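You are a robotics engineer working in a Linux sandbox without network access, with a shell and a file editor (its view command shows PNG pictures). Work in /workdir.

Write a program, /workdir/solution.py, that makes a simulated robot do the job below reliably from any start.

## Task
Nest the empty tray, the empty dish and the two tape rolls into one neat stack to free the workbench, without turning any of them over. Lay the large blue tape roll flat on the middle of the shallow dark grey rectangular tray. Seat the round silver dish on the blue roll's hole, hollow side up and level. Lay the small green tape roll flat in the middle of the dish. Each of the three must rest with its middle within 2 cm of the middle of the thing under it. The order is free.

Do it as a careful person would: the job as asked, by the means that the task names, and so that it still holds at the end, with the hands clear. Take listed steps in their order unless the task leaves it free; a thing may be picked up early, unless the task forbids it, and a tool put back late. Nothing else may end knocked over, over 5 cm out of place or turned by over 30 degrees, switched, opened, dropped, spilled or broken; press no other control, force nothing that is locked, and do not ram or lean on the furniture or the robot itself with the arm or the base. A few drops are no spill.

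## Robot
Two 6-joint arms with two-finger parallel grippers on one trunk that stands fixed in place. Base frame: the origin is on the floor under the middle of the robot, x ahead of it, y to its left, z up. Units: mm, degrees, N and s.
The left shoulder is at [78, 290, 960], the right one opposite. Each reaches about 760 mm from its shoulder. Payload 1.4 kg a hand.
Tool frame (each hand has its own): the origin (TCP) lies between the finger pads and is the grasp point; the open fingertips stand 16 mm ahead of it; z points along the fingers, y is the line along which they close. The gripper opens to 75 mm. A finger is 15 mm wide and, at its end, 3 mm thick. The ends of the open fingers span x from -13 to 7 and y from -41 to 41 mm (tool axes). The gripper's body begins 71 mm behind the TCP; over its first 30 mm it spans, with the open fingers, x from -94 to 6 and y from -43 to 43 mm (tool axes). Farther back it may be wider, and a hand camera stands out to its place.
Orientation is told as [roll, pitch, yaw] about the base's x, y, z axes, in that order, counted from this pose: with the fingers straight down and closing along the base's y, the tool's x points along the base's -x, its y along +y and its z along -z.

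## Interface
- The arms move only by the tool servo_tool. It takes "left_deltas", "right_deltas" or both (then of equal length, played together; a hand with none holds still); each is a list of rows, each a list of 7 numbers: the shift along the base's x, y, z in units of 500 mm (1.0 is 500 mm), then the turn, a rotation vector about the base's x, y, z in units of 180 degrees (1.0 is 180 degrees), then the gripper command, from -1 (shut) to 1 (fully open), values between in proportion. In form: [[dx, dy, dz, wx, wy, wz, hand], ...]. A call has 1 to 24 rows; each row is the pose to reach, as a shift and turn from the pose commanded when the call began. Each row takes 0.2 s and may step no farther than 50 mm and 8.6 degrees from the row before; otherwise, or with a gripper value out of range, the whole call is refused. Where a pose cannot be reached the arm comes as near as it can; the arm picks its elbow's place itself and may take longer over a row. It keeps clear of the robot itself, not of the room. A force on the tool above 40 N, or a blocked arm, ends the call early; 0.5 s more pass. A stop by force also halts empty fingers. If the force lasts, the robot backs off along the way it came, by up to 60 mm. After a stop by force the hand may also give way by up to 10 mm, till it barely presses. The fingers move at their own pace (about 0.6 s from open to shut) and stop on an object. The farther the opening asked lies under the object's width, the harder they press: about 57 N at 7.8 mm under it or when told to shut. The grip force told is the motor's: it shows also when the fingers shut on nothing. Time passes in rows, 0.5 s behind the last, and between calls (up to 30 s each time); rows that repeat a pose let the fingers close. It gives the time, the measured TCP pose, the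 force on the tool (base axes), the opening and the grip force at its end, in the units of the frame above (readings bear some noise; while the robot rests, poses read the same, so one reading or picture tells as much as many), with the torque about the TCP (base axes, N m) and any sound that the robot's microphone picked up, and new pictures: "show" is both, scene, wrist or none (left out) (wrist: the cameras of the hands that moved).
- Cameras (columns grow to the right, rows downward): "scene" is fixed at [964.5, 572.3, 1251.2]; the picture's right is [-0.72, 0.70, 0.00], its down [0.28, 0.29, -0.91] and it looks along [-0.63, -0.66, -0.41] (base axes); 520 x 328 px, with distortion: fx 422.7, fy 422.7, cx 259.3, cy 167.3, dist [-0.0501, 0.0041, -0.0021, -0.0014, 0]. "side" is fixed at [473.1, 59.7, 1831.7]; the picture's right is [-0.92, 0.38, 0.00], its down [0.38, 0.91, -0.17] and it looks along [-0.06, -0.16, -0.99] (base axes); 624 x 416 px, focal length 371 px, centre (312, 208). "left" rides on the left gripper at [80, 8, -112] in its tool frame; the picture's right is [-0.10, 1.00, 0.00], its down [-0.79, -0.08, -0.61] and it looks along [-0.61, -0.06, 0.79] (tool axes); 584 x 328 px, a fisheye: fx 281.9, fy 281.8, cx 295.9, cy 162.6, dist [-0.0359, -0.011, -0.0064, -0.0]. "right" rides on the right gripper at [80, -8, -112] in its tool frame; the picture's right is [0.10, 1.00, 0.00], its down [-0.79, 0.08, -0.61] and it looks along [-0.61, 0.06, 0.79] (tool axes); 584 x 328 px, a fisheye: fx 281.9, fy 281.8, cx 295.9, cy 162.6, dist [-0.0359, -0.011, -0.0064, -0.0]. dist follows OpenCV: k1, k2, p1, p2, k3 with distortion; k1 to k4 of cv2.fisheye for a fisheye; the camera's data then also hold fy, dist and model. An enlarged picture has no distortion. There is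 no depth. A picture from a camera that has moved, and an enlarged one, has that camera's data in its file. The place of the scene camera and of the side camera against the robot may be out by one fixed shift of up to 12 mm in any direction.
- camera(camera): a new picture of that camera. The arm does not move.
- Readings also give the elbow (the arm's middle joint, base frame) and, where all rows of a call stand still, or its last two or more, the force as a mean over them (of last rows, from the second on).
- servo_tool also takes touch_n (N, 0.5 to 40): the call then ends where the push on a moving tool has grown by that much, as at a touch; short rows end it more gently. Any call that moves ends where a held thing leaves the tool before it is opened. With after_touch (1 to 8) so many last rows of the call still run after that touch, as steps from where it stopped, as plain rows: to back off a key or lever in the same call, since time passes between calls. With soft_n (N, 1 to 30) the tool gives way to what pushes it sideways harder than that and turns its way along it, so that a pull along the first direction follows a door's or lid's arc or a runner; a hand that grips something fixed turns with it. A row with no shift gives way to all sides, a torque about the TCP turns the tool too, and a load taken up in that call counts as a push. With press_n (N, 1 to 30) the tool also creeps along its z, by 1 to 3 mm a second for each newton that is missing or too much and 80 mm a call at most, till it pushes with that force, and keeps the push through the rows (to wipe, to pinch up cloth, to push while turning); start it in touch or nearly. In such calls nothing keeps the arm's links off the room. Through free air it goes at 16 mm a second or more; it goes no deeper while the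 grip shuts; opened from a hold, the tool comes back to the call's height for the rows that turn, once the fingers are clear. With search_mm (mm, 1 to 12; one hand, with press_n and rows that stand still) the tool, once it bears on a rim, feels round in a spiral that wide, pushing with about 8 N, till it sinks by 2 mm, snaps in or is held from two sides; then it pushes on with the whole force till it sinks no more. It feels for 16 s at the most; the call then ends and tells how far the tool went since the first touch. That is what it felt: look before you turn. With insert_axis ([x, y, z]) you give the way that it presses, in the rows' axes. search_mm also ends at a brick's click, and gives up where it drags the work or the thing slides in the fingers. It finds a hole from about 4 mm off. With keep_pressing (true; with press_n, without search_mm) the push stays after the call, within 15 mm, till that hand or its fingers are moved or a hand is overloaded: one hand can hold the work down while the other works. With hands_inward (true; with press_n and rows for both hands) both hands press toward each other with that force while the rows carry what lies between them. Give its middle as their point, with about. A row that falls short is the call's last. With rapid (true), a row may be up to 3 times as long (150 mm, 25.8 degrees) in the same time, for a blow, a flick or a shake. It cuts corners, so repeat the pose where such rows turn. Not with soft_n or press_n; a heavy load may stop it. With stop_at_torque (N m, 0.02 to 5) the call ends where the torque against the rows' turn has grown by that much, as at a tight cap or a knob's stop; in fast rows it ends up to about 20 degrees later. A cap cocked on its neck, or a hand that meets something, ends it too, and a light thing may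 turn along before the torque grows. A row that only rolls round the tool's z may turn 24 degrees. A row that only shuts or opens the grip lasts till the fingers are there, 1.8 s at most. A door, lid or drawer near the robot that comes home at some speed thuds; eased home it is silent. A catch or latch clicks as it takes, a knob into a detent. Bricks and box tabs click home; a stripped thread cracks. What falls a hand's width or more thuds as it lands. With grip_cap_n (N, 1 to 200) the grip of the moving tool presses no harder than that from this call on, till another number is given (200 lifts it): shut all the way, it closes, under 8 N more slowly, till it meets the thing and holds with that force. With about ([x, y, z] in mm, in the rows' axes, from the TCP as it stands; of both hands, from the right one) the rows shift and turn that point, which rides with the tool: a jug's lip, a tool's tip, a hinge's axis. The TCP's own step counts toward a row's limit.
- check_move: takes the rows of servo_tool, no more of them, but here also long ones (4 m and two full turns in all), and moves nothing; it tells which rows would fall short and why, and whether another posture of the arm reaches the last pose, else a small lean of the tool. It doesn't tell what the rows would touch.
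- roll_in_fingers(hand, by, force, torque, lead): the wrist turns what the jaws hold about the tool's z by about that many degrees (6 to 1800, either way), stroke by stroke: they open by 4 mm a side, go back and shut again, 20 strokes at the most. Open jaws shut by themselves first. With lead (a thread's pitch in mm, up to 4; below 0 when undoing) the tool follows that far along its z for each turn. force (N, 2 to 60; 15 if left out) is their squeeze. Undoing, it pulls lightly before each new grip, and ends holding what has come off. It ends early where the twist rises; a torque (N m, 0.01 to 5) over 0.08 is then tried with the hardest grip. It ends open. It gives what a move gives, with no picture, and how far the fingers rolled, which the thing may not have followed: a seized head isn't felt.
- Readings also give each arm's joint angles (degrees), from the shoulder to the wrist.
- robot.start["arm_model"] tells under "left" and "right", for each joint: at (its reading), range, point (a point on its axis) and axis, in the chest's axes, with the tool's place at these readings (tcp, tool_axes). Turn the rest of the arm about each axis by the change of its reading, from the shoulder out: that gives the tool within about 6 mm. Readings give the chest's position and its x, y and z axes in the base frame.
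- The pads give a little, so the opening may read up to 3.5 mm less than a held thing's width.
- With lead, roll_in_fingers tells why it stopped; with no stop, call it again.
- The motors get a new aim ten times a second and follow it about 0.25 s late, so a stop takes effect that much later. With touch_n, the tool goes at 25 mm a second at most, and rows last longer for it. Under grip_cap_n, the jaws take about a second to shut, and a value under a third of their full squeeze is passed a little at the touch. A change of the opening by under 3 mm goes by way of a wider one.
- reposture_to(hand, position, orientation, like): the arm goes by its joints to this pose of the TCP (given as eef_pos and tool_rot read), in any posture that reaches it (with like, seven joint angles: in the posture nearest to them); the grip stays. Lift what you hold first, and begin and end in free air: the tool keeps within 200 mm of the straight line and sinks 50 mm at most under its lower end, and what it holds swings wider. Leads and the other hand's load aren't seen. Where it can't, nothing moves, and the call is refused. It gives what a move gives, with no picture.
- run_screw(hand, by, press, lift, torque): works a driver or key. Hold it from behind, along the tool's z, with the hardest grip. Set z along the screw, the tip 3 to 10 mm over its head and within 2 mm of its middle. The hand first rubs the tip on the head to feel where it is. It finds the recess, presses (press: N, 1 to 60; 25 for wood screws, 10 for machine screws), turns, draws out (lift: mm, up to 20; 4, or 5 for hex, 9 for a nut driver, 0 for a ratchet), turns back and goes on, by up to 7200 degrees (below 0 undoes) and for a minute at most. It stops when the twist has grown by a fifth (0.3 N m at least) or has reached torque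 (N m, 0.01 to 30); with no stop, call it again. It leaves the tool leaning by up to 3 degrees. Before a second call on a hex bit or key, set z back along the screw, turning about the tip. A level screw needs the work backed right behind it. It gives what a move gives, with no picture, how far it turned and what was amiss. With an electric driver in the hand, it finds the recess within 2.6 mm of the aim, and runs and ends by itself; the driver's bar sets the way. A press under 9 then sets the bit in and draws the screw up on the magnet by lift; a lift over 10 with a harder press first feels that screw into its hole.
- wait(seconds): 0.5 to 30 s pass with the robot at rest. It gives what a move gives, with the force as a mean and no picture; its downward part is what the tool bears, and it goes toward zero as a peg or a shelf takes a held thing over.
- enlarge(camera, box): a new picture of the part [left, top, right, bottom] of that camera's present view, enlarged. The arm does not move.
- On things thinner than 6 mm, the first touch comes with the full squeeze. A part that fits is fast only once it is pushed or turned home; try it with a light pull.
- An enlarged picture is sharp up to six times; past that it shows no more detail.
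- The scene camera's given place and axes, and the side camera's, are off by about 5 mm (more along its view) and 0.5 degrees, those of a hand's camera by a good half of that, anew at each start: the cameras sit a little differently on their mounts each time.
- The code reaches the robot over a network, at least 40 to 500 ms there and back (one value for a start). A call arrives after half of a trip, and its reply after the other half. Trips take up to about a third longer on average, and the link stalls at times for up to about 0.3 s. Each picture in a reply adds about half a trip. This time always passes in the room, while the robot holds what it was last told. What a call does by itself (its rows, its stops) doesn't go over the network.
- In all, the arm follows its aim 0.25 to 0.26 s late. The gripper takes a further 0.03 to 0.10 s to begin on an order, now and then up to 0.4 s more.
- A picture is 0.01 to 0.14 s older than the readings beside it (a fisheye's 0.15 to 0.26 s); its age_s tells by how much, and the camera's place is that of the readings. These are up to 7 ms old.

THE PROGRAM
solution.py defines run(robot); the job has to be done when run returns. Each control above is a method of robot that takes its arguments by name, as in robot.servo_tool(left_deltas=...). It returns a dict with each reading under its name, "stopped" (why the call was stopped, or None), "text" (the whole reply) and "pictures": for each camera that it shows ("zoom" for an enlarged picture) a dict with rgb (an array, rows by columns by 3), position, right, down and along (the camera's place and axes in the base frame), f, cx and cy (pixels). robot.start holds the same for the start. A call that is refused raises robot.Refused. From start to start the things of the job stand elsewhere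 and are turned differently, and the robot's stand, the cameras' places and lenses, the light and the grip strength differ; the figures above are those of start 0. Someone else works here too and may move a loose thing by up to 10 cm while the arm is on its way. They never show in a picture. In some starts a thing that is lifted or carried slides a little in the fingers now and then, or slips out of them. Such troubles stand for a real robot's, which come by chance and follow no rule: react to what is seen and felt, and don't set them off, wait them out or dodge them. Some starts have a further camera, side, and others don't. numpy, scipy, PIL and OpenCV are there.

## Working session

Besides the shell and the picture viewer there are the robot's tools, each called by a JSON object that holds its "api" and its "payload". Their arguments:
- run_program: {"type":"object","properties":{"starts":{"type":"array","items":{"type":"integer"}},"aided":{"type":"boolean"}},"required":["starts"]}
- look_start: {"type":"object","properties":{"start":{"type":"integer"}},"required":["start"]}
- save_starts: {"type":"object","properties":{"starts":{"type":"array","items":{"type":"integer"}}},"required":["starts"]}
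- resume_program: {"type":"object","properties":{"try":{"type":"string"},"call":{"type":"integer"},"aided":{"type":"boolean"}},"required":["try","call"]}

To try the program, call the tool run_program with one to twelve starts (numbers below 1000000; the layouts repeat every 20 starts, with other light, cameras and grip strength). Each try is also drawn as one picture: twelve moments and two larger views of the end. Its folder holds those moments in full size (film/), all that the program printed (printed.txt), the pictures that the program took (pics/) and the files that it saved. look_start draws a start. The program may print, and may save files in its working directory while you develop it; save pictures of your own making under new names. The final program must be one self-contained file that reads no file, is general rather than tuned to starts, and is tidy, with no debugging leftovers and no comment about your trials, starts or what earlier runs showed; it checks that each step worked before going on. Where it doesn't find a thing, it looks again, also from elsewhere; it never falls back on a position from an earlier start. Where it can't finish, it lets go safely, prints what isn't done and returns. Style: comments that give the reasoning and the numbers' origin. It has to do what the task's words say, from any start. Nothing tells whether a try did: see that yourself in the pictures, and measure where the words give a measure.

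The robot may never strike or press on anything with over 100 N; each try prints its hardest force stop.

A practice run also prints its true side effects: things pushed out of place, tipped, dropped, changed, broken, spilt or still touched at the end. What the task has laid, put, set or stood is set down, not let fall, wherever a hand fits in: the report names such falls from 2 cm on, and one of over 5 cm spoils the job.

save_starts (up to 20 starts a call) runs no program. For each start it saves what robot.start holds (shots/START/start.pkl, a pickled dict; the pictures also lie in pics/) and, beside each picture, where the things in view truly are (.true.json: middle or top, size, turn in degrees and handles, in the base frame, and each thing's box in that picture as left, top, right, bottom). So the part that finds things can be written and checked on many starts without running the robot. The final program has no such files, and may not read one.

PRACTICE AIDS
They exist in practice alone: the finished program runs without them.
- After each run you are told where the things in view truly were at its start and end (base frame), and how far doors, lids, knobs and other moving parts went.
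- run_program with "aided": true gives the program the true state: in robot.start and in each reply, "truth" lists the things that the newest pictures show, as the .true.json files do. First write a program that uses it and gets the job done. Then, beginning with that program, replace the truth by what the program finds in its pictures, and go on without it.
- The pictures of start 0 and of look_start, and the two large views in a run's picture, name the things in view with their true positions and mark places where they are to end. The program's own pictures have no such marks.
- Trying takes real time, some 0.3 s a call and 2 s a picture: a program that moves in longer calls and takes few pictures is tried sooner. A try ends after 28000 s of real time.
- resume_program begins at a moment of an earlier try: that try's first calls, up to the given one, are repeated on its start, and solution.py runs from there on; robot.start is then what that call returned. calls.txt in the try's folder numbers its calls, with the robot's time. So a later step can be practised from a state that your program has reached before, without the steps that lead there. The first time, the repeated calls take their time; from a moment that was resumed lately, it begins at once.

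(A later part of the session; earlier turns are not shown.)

```bash
cd /workdir/dev && cp main.py main_v4.py && wc -l main.py && sed -n 1,420p main.py
```

```text
1308 main.py
"""Nests a tray, a blue tape roll, a dish and a green tape roll into one stack.

The arms' readings are several degrees off, and the blue roll has only 4 mm to spare in the
tray. So the fixed cameras only tell where to go; every grip and every set-down is aimed with
the hand's camera, by fitting the things' known outlines to the picture. After each step the
stack is measured, and the lowest layer that is not right is done next (or again).
Units: mm and degrees, in the base frame.
"""
import itertools
from dataclasses import dataclass

import cv2
import numpy as np
from scipy.spatial.transform import Rotation

BENCH = 780.0  # height of the bench top; the close looks make up for 2 cm either way
CLEAR = 30.0  # height kept over things on the way: the arm may be 20 mm lower than it is sent
SAG = 0.8
UP = np.array([0.0, 0.0, 1.0])
DOWN = np.diag([-1.0, 1.0, -1.0])  # the tool's axes at roll = pitch = yaw = 0


# ---------------------------------------------------------------- geometry

def turn(vector):
    return Rotation.from_rotvec(vector, degrees=True).as_matrix()


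def turn_of(matrix):
    return Rotation.from_matrix(matrix).as_rotvec(degrees=True)


def norm(v):
    return np.linalg.norm(v, axis=-1)


def unit(v):
    return v / np.maximum(norm(v), 1e-9)[..., None]


def ramp(x, zero, one):
    return np.clip((x - zero) / (one - zero), 0, 1)


def box(xs, ys, zs):
    return np.array(list(itertools.product(xs, ys, zs)), float)


def swing(a, b):
    """The shortest turn (as a vector) that takes direction a to direction b."""
    axis = np.cross(a, b)
    return unit(axis) * np.degrees(np.arctan2(norm(axis), a @ b))


class Pose:
    """A frame: origin p, axes in the columns of R. A thing's origin is the middle of its foot."""

    def __init__(self, p=(0, 0, 0), R=np.eye(3)):
        self.p, self.R = np.array(p, float), np.array(R, float)

    def __matmul__(self, other):
        if isinstance(other, Pose):
            return Pose(self @ other.p, self.R @ other.R)
        return np.asarray(other) @ self.R.T + self.p

    def __sub__(self, other):
        """The shift and the turn that lead here from other."""
        return np.r_[self.p - other.p, turn_of(self.R @ other.R.T)]

    def __add__(self, change):
        return self.moved(change[:3], change[3:])

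    def inv(self):
        R = np.linalg.inv(self.R)  # the transpose would multiply rounding errors from fit to fit
        return Pose(-R @ self.p, R)

    def moved(self, shift=(0, 0, 0), by=(0, 0, 0)):
        return Pose(self.p + shift, turn(by) @ self.R)

    @property
    def tilt(self):
        return norm(swing(self.R[:, 2], UP))


# ---------------------------------------------------------------- the things and the hand
# The sizes were measured in enlarged pictures. In a thing's own frame:
#   edges(eye)  lists the edges seen from eye as (points, tangents, outward directions); the
#               thing's colour lies on the inner side of each;
#   outside     is the distance from the outline seen from above, negative inside;
#   gap         is the distance of points from the thing's walls.

def line(a, b, out, count):
    points = np.linspace(a, b, count)
    return points, 0 * points + unit(b - a), 0 * points + out


@dataclass
class Grip:
    """Where the fingers take a round thing."""
    radius: float  # from the thing's axis to the point between the fingers, at its top
    lean: float  # of the gripped wall
    depth: float  # of the fingertips under the top, which leaves them 4 to 6 mm off the floor
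    width: float  # of what is gripped
    opening: float  # on the way in
    release: float  # on the way out, where there is less room
    give: int = 0  # how far it may lean as it is set down; a degree adds 4 mm to the reach


class Round:
    yaws = (0,)
    _angles = np.radians(np.arange(0, 360, 5))
    out = np.c_[np.cos(_angles), np.sin(_angles), 0 * _angles]

    def circle(self, radius, z, where=slice(None), sign=1):
        out = self.out[where]
        return radius * out + z * UP, np.cross(UP, out), sign * out

    def outside(self, x, y):
        return np.hypot(x, y) - self.radius

    def corners(self):
        return np.r_[self.radius * self.out + self.height * UP, self.foot * self.out]


class Roll(Round):
    def __init__(self, name, colour, radius, core, height, weight, grip):
        self.name, self.colour, self.weight, self.grip = name, colour, weight, grip
        self.radius = self.foot = radius
        self.core = core  # outer radius of the cardboard core, which is 3 mm thick
        self.height = self.seat = height  # seat: the height at which it bears the next thing

    def edges(self, eye):
        near = self.out @ eye > self.radius
        found = [self.circle(self.radius, 0, near), self.circle(self.radius, self.height, near)]
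        # Seen nearly edge on, the top is too thin for its colour to show, except at the sides.
        wide = abs(np.cross(self.out, unit(eye))[:, 2]) + 5 * (eye[2] - self.height) / norm(eye) > 1.1
        found += [self.circle(self.radius, self.height, ~near & wide),
                  self.circle(self.core, self.height, wide, sign=-1)]
        if near.sum() > 12:  # the two upright lines where the wall turns away
            aside = np.degrees(np.arccos(self.radius / norm(eye[:2])))
            for angle in (-aside, aside):
                out = turn(angle * UP) @ unit(eye * [1, 1, 0])
                found.append(line(self.radius * out + 2 * UP, self.radius * out + (self.height - 2) * UP, out, 8))
        return found

    def gap(self, x, y, z):
        r = np.hypot(x, y)
        return np.maximum(np.maximum(r - self.radius, self.core - 3 - r), z - self.height)


class Dish(Round):
    name, colour = "dish", "silver"
    radius, foot, height, seat, core, weight = 62.0, 47.5, 26.0, 6.0, 0.0, 1.6
    grip = Grip(radius=61, lean=31, depth=17, width=2, opening=22, release=20)

    def edges(self, eye):
        floor = self.foot * self.out + self.seat * UP
        at_rim = floor + (eye - floor) * (self.height - self.seat) / max(eye[2] - self.seat, 1)
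        return [self.circle(self.radius, self.height),
                self.circle(self.foot, self.seat, norm(at_rim[:, :2]) < self.radius - 5)]

    def gap(self, x, y, z):
        lean = np.radians(self.grip.lean)
        across = (np.hypot(x, y) - self.grip.radius) * np.cos(lean) - (z - self.height) * np.sin(lean)
        return np.maximum(abs(across) - 1, z - self.height)


class Tray:
    name, colour = "tray", "dark"
    half = np.array([63.9, 75.9])
    radius, height, seat, core = 99.0, 16.0, 6.0, 0.0
    yaws = range(-90, 90, 6)
    rounding = 4.5  # of its corners

    def edges(self, eye):
        """Its silhouette: the foot of the near walls, the rim of the far ones, corners between."""
        middles, out = [], []
        for k in range(4):
            normals = Round.out[1:18:4] @ turn(90 * k * UP).T
            corner = np.r_[np.sign(normals[0, :2]) * (self.half - self.rounding), 0]
            side = Round.out[18 * k]
            middles += [*np.linspace(2 * (corner @ side) * side - corner, corner, 16), *[corner] * 5]
            out += [*[side] * 16, *normals]
        out = np.array(out)
        points = middles + self.rounding * out
        near = ((eye - points) * out).sum(1) > 0
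        points += np.where(near[:, None], UP - out, (self.height - 0.3) * UP)  # the foot is bevelled
        found = [(points, np.cross(UP, out), out)]
        for i in np.flatnonzero(near != np.roll(near, 1)):
            aside = unit(np.cross(UP, eye - middles[i]))
            aside *= np.sign(aside @ out[i])
            foot = middles[i] + self.rounding * aside
            found.append(line(foot + 3 * UP, foot + (self.height - 3) * UP, aside, 8))
        return found

    def outside(self, x, y):
        return np.maximum(abs(x) - self.half[0], abs(y) - self.half[1])

    def corners(self):
        return box(*np.outer(self.half, (-1, 1)), (0, self.height))

    def gap(self, x, y, z):
        return np.maximum(abs(self.outside(x, y) + 1.5) - 2, z - self.height)


TRAY, DISH = Tray(), Dish()
# The blue roll is wider than the jaws and is taken by its wall; the green one fits between them.
BLUE = Roll("blue roll", "blue", 56.0, 41.0, 25.0, 1.0,
            Grip(radius=47, lean=0, depth=20, width=18, opening=40, release=28))
GREEN = Roll("green roll", "green", 31.0, 20.4, 19.0, 0.2,
             Grip(radius=0, lean=0, depth=15, width=62, opening=75, release=72, give=5))
STACK = (TRAY, BLUE, DISH, GREEN)
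UNDER = dict(zip(STACK[1:], STACK))


class Hand:
    """The gripper's shape in the tool frame, measured in the hand cameras' pictures."""
    colour = "dark"
    # Per fully open finger: inner edge, outer edge at the tip, outer edge farther up, end.
    _lines = np.array([
        [-14.8, -39.8, 14.0, -46.3, -41.6, -20.6], [4.4, -42.3, 13.1, 4.4, -44.5, 0.9],
        [5.6, -46.1, -12.4, 6.2, -56.3, -38.4], [3.4, -39.4, 19.2, 3.4, -40.2, 19.2],
        [-13.6, 38.2, 12.7, -44.0, 39.9, -20.7], [2.2, 43.1, 13.2, 1.9, 45.6, 1.2],
        [1.3, 49.7, -11.4, 1.4, 60.6, -37.4], [3.3, 39.0, 19.3, 3.3, 39.8, 19.3]]).reshape(8, 2, 3)
    # A finger is a wedge: 10 mm wide and 3 mm thick at its end, wider towards -x farther up.
    face = np.array([(x, 0, z) for z in (16, 12, 8, 4, 0, -5, -12, -20, -30, -42)
                     for x in np.linspace(5, -5 - 0.8 * (16 - z), 4)])
    back = face + np.interp(face[:, 2], (-42, -12, 0, 16), (24, 11, 7, 3.5))[:, None] * [0, 1, 0]
    body = np.r_[box((6, -44, -94), (-60, 0, 60), (-62,)), box((-15, -110), (-50, 50), (-140,))]
    camera = box((64, 80, 96), (-24, 0, 24), (-96, -112, -128))

    def edges(self, eye):
        return [line(a, b, np.sign(((0, -a[1], 0), (0, a[1], 0), (0, a[1], 0), UP)[i % 4]),
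                     6 if i % 4 == 3 else 12) for i, (a, b) in enumerate(self._lines)]

    def fingers(self, opening):
        one = np.r_[self.face, self.back] + [0, opening / 2, 0]
        return one, one * [1, -1, 1]

    def points(self, opening):
        return np.concatenate([*self.fingers(opening), self.body, self.camera])


HAND = Hand()


# ---------------------------------------------------------------- seeing

@dataclass
class Fit:
    poses: dict  # by thing
    support: float  # share of the visible outline that lies on an edge in the picture
    seen: float  # share of the outline that is visible, summed over the things
    spread: np.ndarray  # covariance of the shift and turn
    surprise: float  # how far height and lean are from the guess, in standard deviations

    @property
    def merit(self):
        """Above 0.75 for a true fit that is half in view; wrong ones stay under 0.6."""
        return self.support * min(1.0, 0.6 + self.seen) - 0.006 * self.surprise ** 2


def best_of(fits):
    return max((fit for fit in fits if fit), key=lambda fit: fit.merit, default=None)


def doubt(across, height, lean, heading):
    """The covariance of a pose that may be off by so much."""
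    return np.diag(np.square([across, across, height, lean, lean, heading], dtype=float))


def carried(poses, thing, pose):
    """The poses, moved as one so that thing comes to pose."""
    move = pose @ poses[thing].inv()
    return {t: move @ p for t, p in poses.items()}


def sample(image, uv):
    uv = uv.astype(np.float32)
    return cv2.remap(image, uv[..., 0], uv[..., 1], cv2.INTER_LINEAR)


class View:
    """One picture and the camera that took it."""

    def __init__(self, picture, camera=None):
        self.picture = picture
        axes = np.array([picture[k] for k in ("right", "down", "along")]).T
        self.camera = camera or Pose(picture["position"], axes)
        self.cover = {}  # poses of things that may hide others
        self.fisheye = picture.get("model") == "fisheye"
        rgb = cv2.GaussianBlur(np.asarray(picture["rgb"], np.float32), (0, 0), 0.7) + 4
        self.free = np.zeros(rgb.shape[:2], np.float32)  # 1 where the picture may show a thing
        self.free[2:-2, 2:-2] = 1
        if self.fisheye:  # its picture is a disc with black corners
            v, u = np.indices(self.free.shape)
            self.free[np.hypot(u - picture["cx"], v - picture["cy"]) > 0.48 * rgb.shape[1]] = 0
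        # Colours are taken relative to the bench's wood, which cancels light and colour cast.
        self.rgb = rgb / self.wood(rgb)
        r, g, b = np.log(self.rgb).transpose(2, 0, 1)
        # b - r is 0 for wood, 0.2 to 0.5 for anything grey and 0.6 to 1.3 for the blue tape.
        blue = ramp(b - r, 0.45, 0.65) * ramp(b - g, 0.2, 0.35)
        green = ramp(g - (r + b) / 2, 0.08, 0.2)
        plain = ramp(b - r, 0.8, 0.55) * (1 - green)
        grey, light = ramp(b - r, 0.06, 0.18), self.rgb[..., 1]
        self.colours = {
            "blue": blue, "green": green,
            "dark": plain * np.maximum(grey * ramp(light, 0.95, 0.75), ramp(light, 0.5, 0.35)),
            "silver": plain * grey * ramp(light, 0.2, 0.4),
            "wood": (1 - green) * ramp(abs(b - r), 0.35, 0.25) * ramp(light, 0.5, 0.65)}

    def wood(self, rgb):
        """The commonest bright colour on the bench in front of the robot."""
        grid = np.mgrid[330:750:6, -450:450:6, BENCH:BENCH + 1][..., 0].transpose(1, 2, 0)
        uv = self.project(grid)
        pixels = sample(rgb, uv)[sample(self.free, uv) > 0.99]
        if len(pixels) < 50:
            pixels = rgb.reshape(-1, 3)
        return np.median(pixels[pixels[:, 0] >= 0.7 * np.percentile(pixels[:, 0], 90)], axis=0)

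    def project(self, points):
        pic = self.picture
        local = (points - self.camera.p) @ self.camera.R
        x, y = (local[..., i] / np.maximum(local[..., 2], 1e-3) for i in (0, 1))
        k, r2 = pic.get("dist"), x * x + y * y + 1e-12
        if self.fisheye:
            a = np.minimum(np.arctan(np.sqrt(r2)), 1.3)
            scale = a * (1 + sum(c * a ** (2 * i + 2) for i, c in enumerate(k))) / np.sqrt(r2)
            x, y = x * scale, y * scale
        elif k is not None:
            r2 = np.minimum(r2, 2.0)  # the polynomial folds back far outside the picture
            scale = 1 + k[0] * r2 + k[1] * r2 ** 2 + k[4] * r2 ** 3
            x, y = (x * scale + 2 * k[2] * x * y + k[3] * (r2 + 2 * x * x),
                    y * scale + 2 * k[3] * x * y + k[2] * (r2 + 2 * y * y))
        uv = np.stack([pic["cx"] + pic["f"] * x, pic["cy"] + pic.get("fy", pic["f"]) * y], -1)
        return np.clip(uv, -5000, 5000)

    def hide(self, corners, margin=3):
        """Leaves out of later searches what lies behind the convex body with these corners."""
        if len(corners) < 20:  # a fisheye bends the lines between corners
            corners = (corners[:, None] + corners[None]).reshape(-1, 3) / 2
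        hull = cv2.convexHull(self.project(corners).round().astype(np.int32))
        cv2.fillConvexPoly(self.free, hull, 0)
        cv2.polylines(self.free, [hull], True, 0, 2 * margin)

    def candidates(self, thing, guess, within, count=3):
        """Likely poses within so many mm of guess, in its plane.

        The picture is redrawn as seen from above, at the height of the thing's top. There the
        top has its true shape, and a template scores colour inside, other colour round it and
        edges along it.
        """
        cell = 3.0 if within > 60 else 2.0
        n = int((thing.radius + 12) / cell)
        m = n + int(within / cell)
        x, y = np.meshgrid(*[np.arange(-m, m + 1) * cell] * 2)
        top, foot = (self.project(guess @ np.dstack([x, y, 0 * x + z])) for z in (thing.height, 0))
        free = (sample(self.free, top) > 0.99).astype(np.float32)
        colour = sample(self.colours[thing.colour], top) * free
        # A side wall shows beside the top, but not at the same place at both heights.
        beside = np.minimum(colour, sample(self.colours[thing.colour], foot))
        flat = cv2.GaussianBlur(sample(self.rgb, top), (0, 0), 0.7)
        dy, dx = np.gradient(flat, axis=(0, 1))
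        edge = ((dx + 1j * dy) ** 2).sum(-1)  # squared, so that either sign of a step counts
        edge *= cv2.erode(free, np.ones((3, 3))) / (abs(edge) + 0.004)

        def match(image, kernel):
            return cv2.filter2D(image.astype(np.float32), -1, kernel.astype(np.float32))

        small = (slice(m - n, m + n + 1),) * 2
        scores = []
        for yaw in thing.yaws:
            at = (x[small] + 1j * y[small]) * np.exp(-1j * np.radians(yaw))
            d = thing.outside(at.real, at.imag)
            ny, nx = np.gradient(d, cell)
            inner, outer, rim = (k / k.sum() for k in (
                (d < -1) & (abs(at) >= thing.core), (d > 2) & (d < 12) | (abs(at) < thing.core - 3),
                abs(d) < cell))
            normal = rim * (nx + 1j * ny) ** 2
            scores.append(match(colour, inner) / np.maximum(match(free, inner), 0.5)
                          - 0.7 * match(beside, outer) / np.maximum(match(free, outer), 0.1)
                          + (match(edge.real, normal.real) + match(edge.imag, normal.imag))
                          / np.maximum(match(free, rim), 0.5) - 0.1 * np.sin(np.radians(yaw)) ** 2)
        scores = np.array(scores) * (np.hypot(x, y) <= within)
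        least = max(0.45, 0.7 * scores.max())
        for _ in range(count):
            k, i, j = np.unravel_index(scores.argmax(), scores.shape)
            if scores[k, i, j] < least:
                return
            yield guess @ Pose([x[i, j], y[i, j], 0], turn(thing.yaws[k] * UP))
            scores[:, np.hypot(x - x[i, j], y - y[i, j]) < 4 * cell + within / 20] = 0

    def outline(self, thing, poses, reach):
        """For each point of the outline: the strength of the picture's edges along its normal."""
        pose, eye = poses[thing], self.camera.p
        points, along, out = map(np.concatenate, zip(*thing.edges(pose.inv() @ eye)))
        points, along, out = pose @ points, along @ pose.R.T, out @ pose.R.T
        uv = self.project(points)
        tangent = unit(self.project(points + along) - uv)
        normal = tangent[:, ::-1] * [1, -1]
        normal *= np.sign(((self.project(points + out) - uv) * normal).sum(1))[:, None]
        steps = np.arange(-reach - 2, reach + 2.1, 0.5)
        across = uv[:, None] + steps[:, None] * normal[:, None]
        rgb, colour = (sum(sample(image, across + s * tangent[:, None]) for s in (-1, 0, 1)) / 3
                       for image in (self.rgb, self.colours[thing.colour]))
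        free = sample(self.free, across) > 0.99
        step = norm(rgb[:, 5:-3] - rgb[:, 3:-5]) / (0.3 + rgb[:, 4:-4, 1])
        gate = ramp(colour[:, :-8] - 0.6 * colour[:, 8:], 0.0, 0.7) * free[:, :-8] * free[:, 8:]
        # Only peaks count; a parabola through three samples places them between the samples.
        a, b, c = step[:, :-2], step[:, 1:-1], step[:, 2:]
        strength = (b > a) * (b >= c) * gate[:, 1:-1] * ramp(b, 0.015, 0.06) * np.sqrt(b)
        offset = steps[5:-5] + 0.25 * np.clip((c - a) / np.maximum(2 * b - a - c, 1e-6), -1, 1)
        seen = free[:, len(steps) // 2 - 4] & free[:, len(steps) // 2 + 4]
        rays = points + np.arange(1, min(norm(eye - pose.p) - 20, 220), 3)[:, None, None] * unit(eye - points)
        for other, at in (self.cover | poses).items():
            if other is not thing and norm(at.p - pose.p) < 260:
                x, y, z = (at.inv() @ rays).T
                floor = (other is DISH) & (np.hypot(x, y) < DISH.foot) & (z < DISH.seat - 2)
                seen &= ~((z > -1) & (floor | (other.gap(x, y, z) < 1.2))).any(1)
        return seen, points[seen], normal[seen], strength[seen], offset[seen]
```

```bash
cd /workdir/dev && sed -n 420,860p main.py
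```

```text
        return seen, points[seen], normal[seen], strength[seen], offset[seen]

    def fit(self, guess, covariance, catch=7):
        """Moves the things in guess as one, until their outlines lie on the picture's edges.
        It heeds edges up to catch mm away at first, and ever nearer ones after that."""
        poses, first, prior = guess, next(iter(guess)), np.linalg.inv(covariance)
        px_per_mm = self.picture["f"] / norm(guess[first].p - self.camera.p)
        for reach in np.geomspace(catch * np.clip(px_per_mm, 0.6, 1.7), 2.5, 5 + catch // 3):
            seen, points, normal, strength, offset = map(np.concatenate, zip(
                *(self.outline(thing, poses, round(2 * reach) / 2) for thing in poses)))
            if len(points) < 15:
                return None
            best = (strength * np.exp(-(offset / reach) ** 2)).argmax(1)
            rows = np.arange(len(points))
            miss, found = offset[rows, best], strength[rows, best] > 0.05
            pose, uv = poses[first], self.project(points)
            slope = np.array([((self.project((pose + d) @ pose.inv() @ points) - uv) * normal).sum(1)
                              for d in 0.1 * np.eye(6)]).T * 10
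            back, change = guess[first] - pose, np.zeros(6)
            for _ in range(4):
                # Neighbouring points err alike, so each counts as good to 2 px only.
                weight = found / (1 + ((miss - slope @ change) / (0.4 * reach)) ** 2) ** 2 / 2 ** 2
                spread = np.linalg.inv(slope.T * weight @ slope + prior)
                change = spread @ (slope.T @ (weight * miss) + prior @ back)
            poses = carried(poses, first, pose + change)
        # Several things fit less closely, since their places on one another were measured too.
        on_edge = found & (abs(miss - slope @ change) < np.clip(0.8 * px_per_mm, 0.8, 1.5) * len(poses) ** 0.5)
        off = (change - back)[2:5]
        return Fit(poses, on_edge.mean(), seen.mean() * len(poses), spread, np.sqrt(off @ prior[2:5, 2:5] @ off))

    def find(self, guess, within, covariance):
        """The best fit of the things in guess, wherever one of them shows within so many mm."""
        fits = []
        for thing in guess:
            for pose, catch in itertools.product(self.candidates(thing, guess[thing], within), (16, 7)):
                if fit := self.fit(carried(guess, thing, pose), covariance, catch):
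                    # One corner of the tray fits just as well with the tray turned by a right angle.
                    fit.surprise = np.hypot(fit.surprise, 4 * pose.R[:, 0] @ guess[thing].R[:, 1])
                    if fit.merit > 0.88:
                        return fit
                    fits.append(fit)
        return best_of(fits)


# ---------------------------------------------------------------- moving

def angles(R):
    """A tool's orientation as lean (two numbers) and heading. A load stays level while only
    the heading changes, and a heading never wraps within the wrist's range."""
    *_, z, w = Rotation.from_matrix(R @ DOWN).as_quat(canonical=True)
    heading = 2 * np.degrees(np.arctan2(z, w))
    return np.r_[turn_of(turn(-heading * UP) @ R @ DOWN)[:2], heading]


def between(a, b, step, angle=7):
    """Tool poses from a (left out) to b, at most step mm and angle degrees apart."""
    first, last = angles(a.R), angles(b.R)
    count = int(max(norm(b.p - a.p) / step, norm(last - first) / angle)) + 1
    return [Pose(p, turn(w * UP) @ turn(w * [1, 1, 0]) @ DOWN)
            for p, w in zip(np.linspace(a.p, b.p, count + 1), np.linspace(first, last, count + 1))][1:]


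class Setback(Exception):
    """A step did not work; the job looks again and goes on from what it finds."""


class Arm:
    """One arm. Its methods take true poses, as far as its looks have told the truth."""
    # Degrees by which each joint stays behind its command, fitted to its readings after moves
    # either way: by friction, by more friction per m of reach, and per N m of load.
    FRICTION = np.array([0.16, 0.1, 0.33, 0.33, 0.26, 0.2])
    PER_REACH = np.array([0, 1.1, 0.1, 0, 0, 0])
    PER_LOAD = np.array([0, 0.65, 0.55, 5.5, 5.5, 5])
    # Each joint truly stands off its reading by a fixed angle, which a Kalman filter learns from
    # the looks. This covariance gives the 2 to 6 degrees at the hand that the manual names.
    OFFSETS = np.diag(np.square([0.8, 1, 1.5, 3, 1.3, 3.2]))

    def __init__(self, robot, side):
        self.robot, self.side = robot, side
        start = robot.start
        self.base = np.multiply(start["arm_model"][side]["point"][0], [1, 1, 0]) + start["chest position"]
        self.note(start)
        self.aim = self.reading  # the commanded pose
        self.sag = np.zeros(6)  # what the joints lag by besides friction
        self.offsets, self.spread = np.zeros(6), self.OFFSETS
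        self.opening = 75.0
        self.held = self.grip = None  # a thing and its pose in the tool frame
        self.slipped = False  # whether a move ended because the load left the fingers
        self.parked = False
        self.picture = start["pictures"][side]
        self.mount = self.reading.inv() @ View(self.picture).camera
        self.mount_support = 0.5
        self.calibrate()

    def note(self, reply):
        rpy = Rotation.from_euler("xyz", reply[self.side + "_tool_rot"], degrees=True)
        self.reading = Pose(reply[self.side + "_eef_pos"], rpy.as_matrix() @ DOWN)
        self.width = reply[self.side + "_width"]

    def calibrate(self):
        """The camera sits up to 7 mm off on its mount; the open fingers in its picture tell how."""
        if self.mount_support < 0.95 and self.width > 74.5:
            fit = View(self.picture, self.mount).fit({HAND: Pose()}, doubt(4, 4, 0.3, 0.3))
            if fit and fit.support > self.mount_support:
                self.mount, self.mount_support = fit.poses[HAND].inv() @ self.mount, fit.support

    def outward(self, point):
        return unit((point - self.base) * [1, 1, 0])

    def leaned(self, point, angle):
        """The turn that lays a hand at point flatter by angle."""
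        return turn(angle * np.cross(self.outward(point), UP))

    def posture(self, reading):
        """The strain, and the joints' places and axes, at this reading of the tool's pose.

        The strain is 0 for an easy pose and 1 at the end of the reach or of a joint's range.
        The link lengths are those of arm_model: shoulder 20 mm off the base axis, upper arm
        264, forearm 252 (cranked by 13.8 degrees), wrist 74, and the TCP 166 ahead and 44 aside.
        """
        x, _, z = reading.R.T
        wrist = reading.p - 166.3 * z - 44 * x
        out = self.outward(wrist)
        aside = np.array([-out[1], out[0], 0])
        pitch = np.arctan2(z @ out, -z[2])
        across = out * np.cos(pitch) + UP * np.sin(pitch)
        shoulder, pivot = self.base + 20 * out, wrist - 74 * (out * np.sin(pitch) - UP * np.cos(pitch))
        ahead, above = (pivot - shoulder) @ out, (pivot - shoulder)[2]
        span = np.hypot(ahead, above)
        slope = np.arctan2(above, ahead) - np.arccos(
            np.clip((span ** 2 + 252.2 ** 2 - 264 ** 2) / (2 * 252.2 * span), -1, 1))
        elbow = pivot - 252.2 * (out * np.cos(slope) + UP * np.sin(slope))
        wrist_pitch = 90 - 13.8 + np.degrees(slope - pitch)
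        wrist_yaw = np.degrees(np.arcsin(np.clip(z @ aside, -1, 1)))
        wrist_roll = np.degrees(np.arccos(np.clip(-x @ across, -1, 1)))
        strain = max(0, (span - 450) / 63, (230 - ahead) / 90, (abs(wrist_pitch) - 65) / 20,
                     (abs(wrist_yaw) - 55) / 28, (wrist_roll - 85) / 29)
        return strain, [self.base, shoulder, elbow, pivot, wrist, wrist], [UP, aside, aside, aside, across, z]

    def jacobian(self, reading, point):
        """The shift of point, riding with the tool, and its turn, per degree of each joint."""
        _, places, axes = self.posture(reading)
        return np.c_[np.radians(np.cross(axes, point - places)), axes].T

    def effect(self, reading, point):
        """How the joints' offsets show at point. Sideways they don't matter, since the things
        are measured by the same readings."""
        return self.jacobian(reading, point) * np.array([0, 0, 1, 1, 1, 1])[:, None]

    def error(self, reading):
        return self.effect(reading, reading.p) @ self.offsets

    @property
    def tool(self):
        return self.reading + self.error(self.reading)

    def as_read(self, pose, rounds=3):
        reading = pose
        for _ in range(rounds):
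            reading = pose + -self.error(reading)
        return reading

    def doubt(self, point):
        """How far off a level thing at point may appear in height, lean and heading."""
        effect = self.effect(self.reading, point)
        return effect @ self.spread @ effect.T + doubt(0, 0.7, 0.2, 1)

    def correct(self, point, off, spread):
        """Learns from such a thing's appearing off in height, lean and perhaps heading."""
        rows = slice(2, 2 + len(off))
        if off @ np.linalg.solve(self.doubt(point)[rows, rows], off) > 16:  # what was learnt is wrong
            self.spread = self.spread + self.OFFSETS / 4
        expected = self.doubt(point)[rows, rows]
        gain = self.spread @ self.effect(self.reading, point)[rows].T @ np.linalg.inv(expected)
        self.offsets = self.offsets - gain @ off
        self.spread = self.spread - gain @ (expected - spread[rows, rows]) @ gain.T

    def strain(self, pose):
        return self.posture(self.as_read(pose, 1))[0]

    def drawn_in(self, reading, most):
        """The shift towards the shoulder that brings the strain down to most."""
        shifts = -np.arange(300)[:, None] * self.outward(reading.p)
        return next((s for s in shifts if self.posture(Pose(reading.p + s, reading.R))[0] <= most), shifts[0])

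    def within_reach(self, pose, most=0.97):
        return pose.moved(self.drawn_in(self.as_read(pose), most))

    def steering(self, reading):
        """The Jacobian at the tool and its inverse, which is damped for the stretched arm."""
        J = self.jacobian(reading, reading.p)
        return J, np.linalg.solve(J.T @ J + 0.02 * np.eye(6), J.T)

    def send(self, aims, show="none"):
        """Commands these poses, one a row."""
        while aims:
            part, aims = aims[:24], aims[24:]
            rows = [[*(aim - self.aim) / np.repeat((500, 180), 3), self.opening / 37.5 - 1] for aim in part]
            try:
                reply = self.robot.servo_tool(**{self.side + "_deltas": np.array(rows).tolist()}, show=show)
            except self.robot.Refused as refusal:
                raise Setback(f"a move was refused: {refusal}") from refusal
            self.note(reply)
            self.aim = self.reading if reply["stopped"] or "out of reach" in reply["text"] else part[-1]
            if reply["stopped"]:
                self.slipped |= "left the tool" in reply["stopped"]
                raise Setback(reply["stopped"])
        return reply

    def follow(self, poses, step=40):
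        """Goes through these poses. Each joint is led by its friction, the way it is to turn."""
        path = [self.reading]
        for pose in poses:
            path += between(path[-1], self.as_read(pose), step)
        aims, turned = [self.aim], np.zeros(6)
        J, inverse = self.steering(self.reading)
        lag = inverse @ (self.aim - self.reading)
        rest = (self.aim - self.reading) - J @ lag
        for a, b in zip(path, path[1:]):
            way = inverse @ (b - a)
            lever = np.degrees(J[2]) / 1000
            lack = (self.sag + self.PER_LOAD * lever * (self.held.weight if self.held else 0)
                    + np.sign(way) * (self.FRICTION + self.PER_REACH * abs(lever)) - lag)
            # A missing lead is made up at once; one that has proved needful fades slowly.
            lag = lag + lack * (1 - np.exp(-abs(way) / np.where(lack * way > 0, 0.25, 2)))
            rest = rest * np.exp(-norm(way) / 10)
            turned += abs(way)
            J, inverse = self.steering(b)
            aim = b + (J @ lag + rest)
            aims += between(aims[-1], aim.moved(self.drawn_in(aim, 1.03)), 48, 8.4)  # the limits of a row
        # The joints' play, about 0.3 degrees, may lie the other way after a move.
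        self.spread = self.spread + np.diag(0.3 ** 2 * np.minimum(turned / 30, 1))
        self.send(aims[1:])
        unforeseen = np.clip(inverse @ (self.aim - self.reading) - lag, -0.6, 0.6)
        self.sag = np.clip(self.sag + 0.3 * (1 - np.exp(-turned)) * unforeseen, -SAG, SAG)

    def settle(self, pose, tolerance):
        """Moves the command on by what is still missing."""
        for _ in range(4):
            if norm(self.tool.p - pose.p) <= tolerance:
                break
            self.follow([pose])
        if norm(self.tool.p - pose.p) > tolerance + 25:
            raise Setback(f"the {self.side} arm did not get where it was sent")

    def ease(self, goal, way, step=5):
        """Creeps to goal in the direction way and puts the drift right at each step. It gives
        up after three steps that gain nothing, when the soft arm presses with about 8 N."""
        left = [np.inf] * 3
        while True:
            left.append((goal.p - self.tool.p) @ way)
            if left[-1] < 1 or left[-4] - left[-1] < 1.5:
                return
            self.follow([goal.moved(-max(left[-1] - step, 0) * way)])

    def set_opening(self, opening):
        self.opening = opening
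        self.send([self.aim] * 4)

    def masked_view(self, tool, opening):
        view = View(self.picture, tool @ self.mount)
        for finger in HAND.fingers(opening):
            view.hide(tool @ np.r_[finger, finger[finger[:, 2] < -40] - 22 * UP], 4)
        view.hide(tool @ box((6, -60), (-64, 64), (-58, -100)), 4)
        return view

    def view(self, cover):
        """A picture at rest. It is 0.26 s old at most, which the still row outlasts."""
        self.picture = self.send([self.aim], show="wrist")["pictures"][self.side]
        self.calibrate()
        view = self.masked_view(self.tool, self.width)
        view.cover = cover
        return view


# ---------------------------------------------------------------- planning

def grasp(thing, side, tilt):
    """The tool's pose in the thing's frame.

    The fingers lie flat on the gripped wall. Within that plane they may be tilted, which
    is what gives the arm its reach: about 480 mm upright, 680 mm at 50 degrees.
    """
    grip = thing.grip
    R = turn([0, -tilt, 0]) @ DOWN
    face = HAND.face @ R.T
    rise = -grip.depth - face[:, 2].min()
    middle = face[face[:, 2] + rise < 0, 0].mean()
    wall = Pose([0, side * grip.radius, thing.height], turn([-side * grip.lean, 0, 0]))
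    return wall @ Pose([-middle, 0, rise], R)


def way_out(tool):
    """Up within the plane of the fingers, so that they slide off a wall."""
    y = tool.R[:, 1]
    return unit(UP - (UP @ y) * y)


def drawn_out(tool, by):
    return tool.moved(by * way_out(tool))


def spun(pose, heading):
    return pose @ Pose(R=turn(heading * UP))


def without_spin(pose):
    return Pose(pose.p, turn(swing(UP, pose.R[:, 2])))


@dataclass
class Plan:
    cost: float
    arm: Arm
    grasp: Pose
    heading: float
    goal: np.ndarray


# ---------------------------------------------------------------- the job

class Job:
    def __init__(self, robot):
        self.robot = robot
        self.arms = [Arm(robot, "left"), Arm(robot, "right")]
        self.fixed = [name for name in ("side", "scene") if name in robot.start["pictures"]]
        self.views = [View(robot.start["pictures"][name]) for name in self.fixed]
        self.where = {}  # poses of the things that lie somewhere and have been found
        self.flat = set()  # those known to lie level, on the bench or on their seat
        self.last = {}  # where lost things were seen last
        self.unchecked = [TRAY]  # things that need a close look before the job goes on

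    # ---- finding

    def scan(self, thing):
        """The thing's rough pose from the fixed cameras, or None."""
        # Only the rolls have their colours; glare may take much of their outline.
        least = 0.15 if isinstance(thing, Roll) else 0.45
        fits = [(fit.merit + 0.3 * abs(view.camera.R[2, 2]), fit.poses[thing])  # from above is truer
                for view in self.views
                if (fit := view.find({thing: Pose([500, 0, BENCH])}, 550, doubt(20, 3, 0.5, 10)))
                and fit.support > least and fit.seen > 0.6 and self.reachable(fit.poses[thing].p)]
        return max(fits, key=lambda f: f[0], default=(0, None))[1]

    def reachable(self, point):
        return point[0] > 200 and min(norm((point - arm.base)[:2]) for arm in self.arms) < 790

    def lay(self, thing, pose, z):
        R = turn(swing(pose.R[:, 2], UP)) @ pose.R if thing is TRAY else np.eye(3)
        self.where[thing] = Pose([*pose.p[:2], z], R)
        self.flat.add(thing)

    def lose(self, thing):
        self.last[thing] = self.where.pop(thing)
        self.flat.discard(thing)

    def missing(self):
        return [thing for thing in STACK if thing not in self.where]

    def find_missing(self):
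        """Looks where a thing was last, then where the fixed cameras show it, then all over."""
        for thing in STACK:
            if thing in self.missing() and thing in self.last:
                self.survey(self.last.pop(thing).p)
        if self.missing():
            for arm in self.arms:
                self.park(arm)
            self.views = [View(self.robot.camera(camera=name)["pictures"][name]) for name in self.fixed]
            for thing in STACK:
                if thing in self.missing() and (pose := self.scan(thing)):
                    self.survey(pose.p)
        for y, x in itertools.product((330, 100, -100, -330), (400, 600)):
            if self.missing():
                self.survey(np.array([x, y, BENCH]))
        if self.missing():
            raise Setback("not found: " + ", ".join(thing.name for thing in self.missing()))

    def overlook(self, arm, point, height):
        """Takes the empty hand to where its camera looks steeply down on point."""
        point = np.array([*point[:2], BENCH])
        out = arm.outward(point)
        R = turn(np.degrees(np.arctan2(out[1], out[0])) * UP) @ turn([0, -12, 0]) @ DOWN
        back = min(0.55 * height - 65, norm((point - arm.base)[:2]) - 270)
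        self.travel(arm, arm.within_reach(Pose(point - back * out + height * UP, R), 0.9), 75)

    def survey(self, point):
        """Looks round point for the missing things, on the bench and on top of one another."""
        arm = self.nearest_arm(point)
        self.overlook(arm, point, 190)
        view = arm.view(self.where)
        for thing in list(self.where):  # its neighbours are measured in the same picture
            if thing is self.pile(thing)[0] and norm((self.where[thing].p - point)[:2]) < 220:
                self.anchor(arm, view, self.pile(thing), 40)
        covariance = arm.doubt(point) + doubt(20, 5, 2, 10)
        for thing in STACK[::-1] * 2:  # twice, as each one found tells what it hides of the others
            if thing in self.missing():
                heights = (0, TRAY.seat + BLUE.seat) if thing in (DISH, GREEN) else (0,)
                fit = self.locate_loose(view, thing, [Pose([*point[:2], BENCH + z]) for z in heights],
                                        200, covariance)
                if fit and self.reachable(fit.poses[thing].p):
                    self.where.update(fit.poses)
                    self.unchecked.append(thing)

    def nearest_arm(self, point):
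        """An arm that is out already is preferred to fetching the other."""
        return min(self.arms, key=lambda arm: norm(point - arm.base) + 130 * arm.parked)

    def locate(self, view, guess, within, covariance):
        """The fit of the things in guess to a hand camera's view, or None."""
        fit = view.fit(guess, covariance)
        merit = fit.merit if fit else 0
        if merit < 0.85:
            other = view.find(guess, within, covariance + doubt(10, 4, 1, 5))
            if other and other.merit > merit + 0.04:
                fit, merit = other, other.merit
        return fit if merit > 0.62 else None

    def locate_loose(self, view, thing, guesses, within, covariance):
        """The same for a thing that may lean. A ring's picture fits two leans, so one is only
        believed where it fits clearly better and has the thing resting on something."""
        fit = best_of(self.locate(view, {thing: guess}, within, covariance) for guess in guesses)
        if thing is TRAY or fit and fit.merit > 0.7:
            return fit
        fits = [view.find({thing: Pose(guesses[0].p + 0.7 * lean * UP, turn(lean * axis))},
                          within, covariance + doubt(10, 6, 6, 0))
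                for lean, axis in itertools.product((12, 26), Round.out[::9])]
        return best_of(f for f in fits if f and f.merit > (fit.merit + 0.1 if fit else 0.62)
                       and self.rests(thing, f.poses[thing])) or fit

    def rests(self, thing, pose):
        """Whether thing, lying at pose, touches something and runs through nothing, to 8 mm."""
        corners = thing.corners()
        points = pose @ np.concatenate([corners * [k, k, k == 1] for k in (1, 0.8, 0.6, 0.4)])
        return abs(min(self.gap(points, thing), points[:, 2].min() - BENCH)) < 8

    def overlap(self, a, b):
        """Whether one lies over the other, if only with its edge."""
        if {a, b} <= self.flat and abs(self.where[a].p[2] - self.where[b].p[2]) < 1:
            return False
        if a is TRAY:
            a, b = b, a
```

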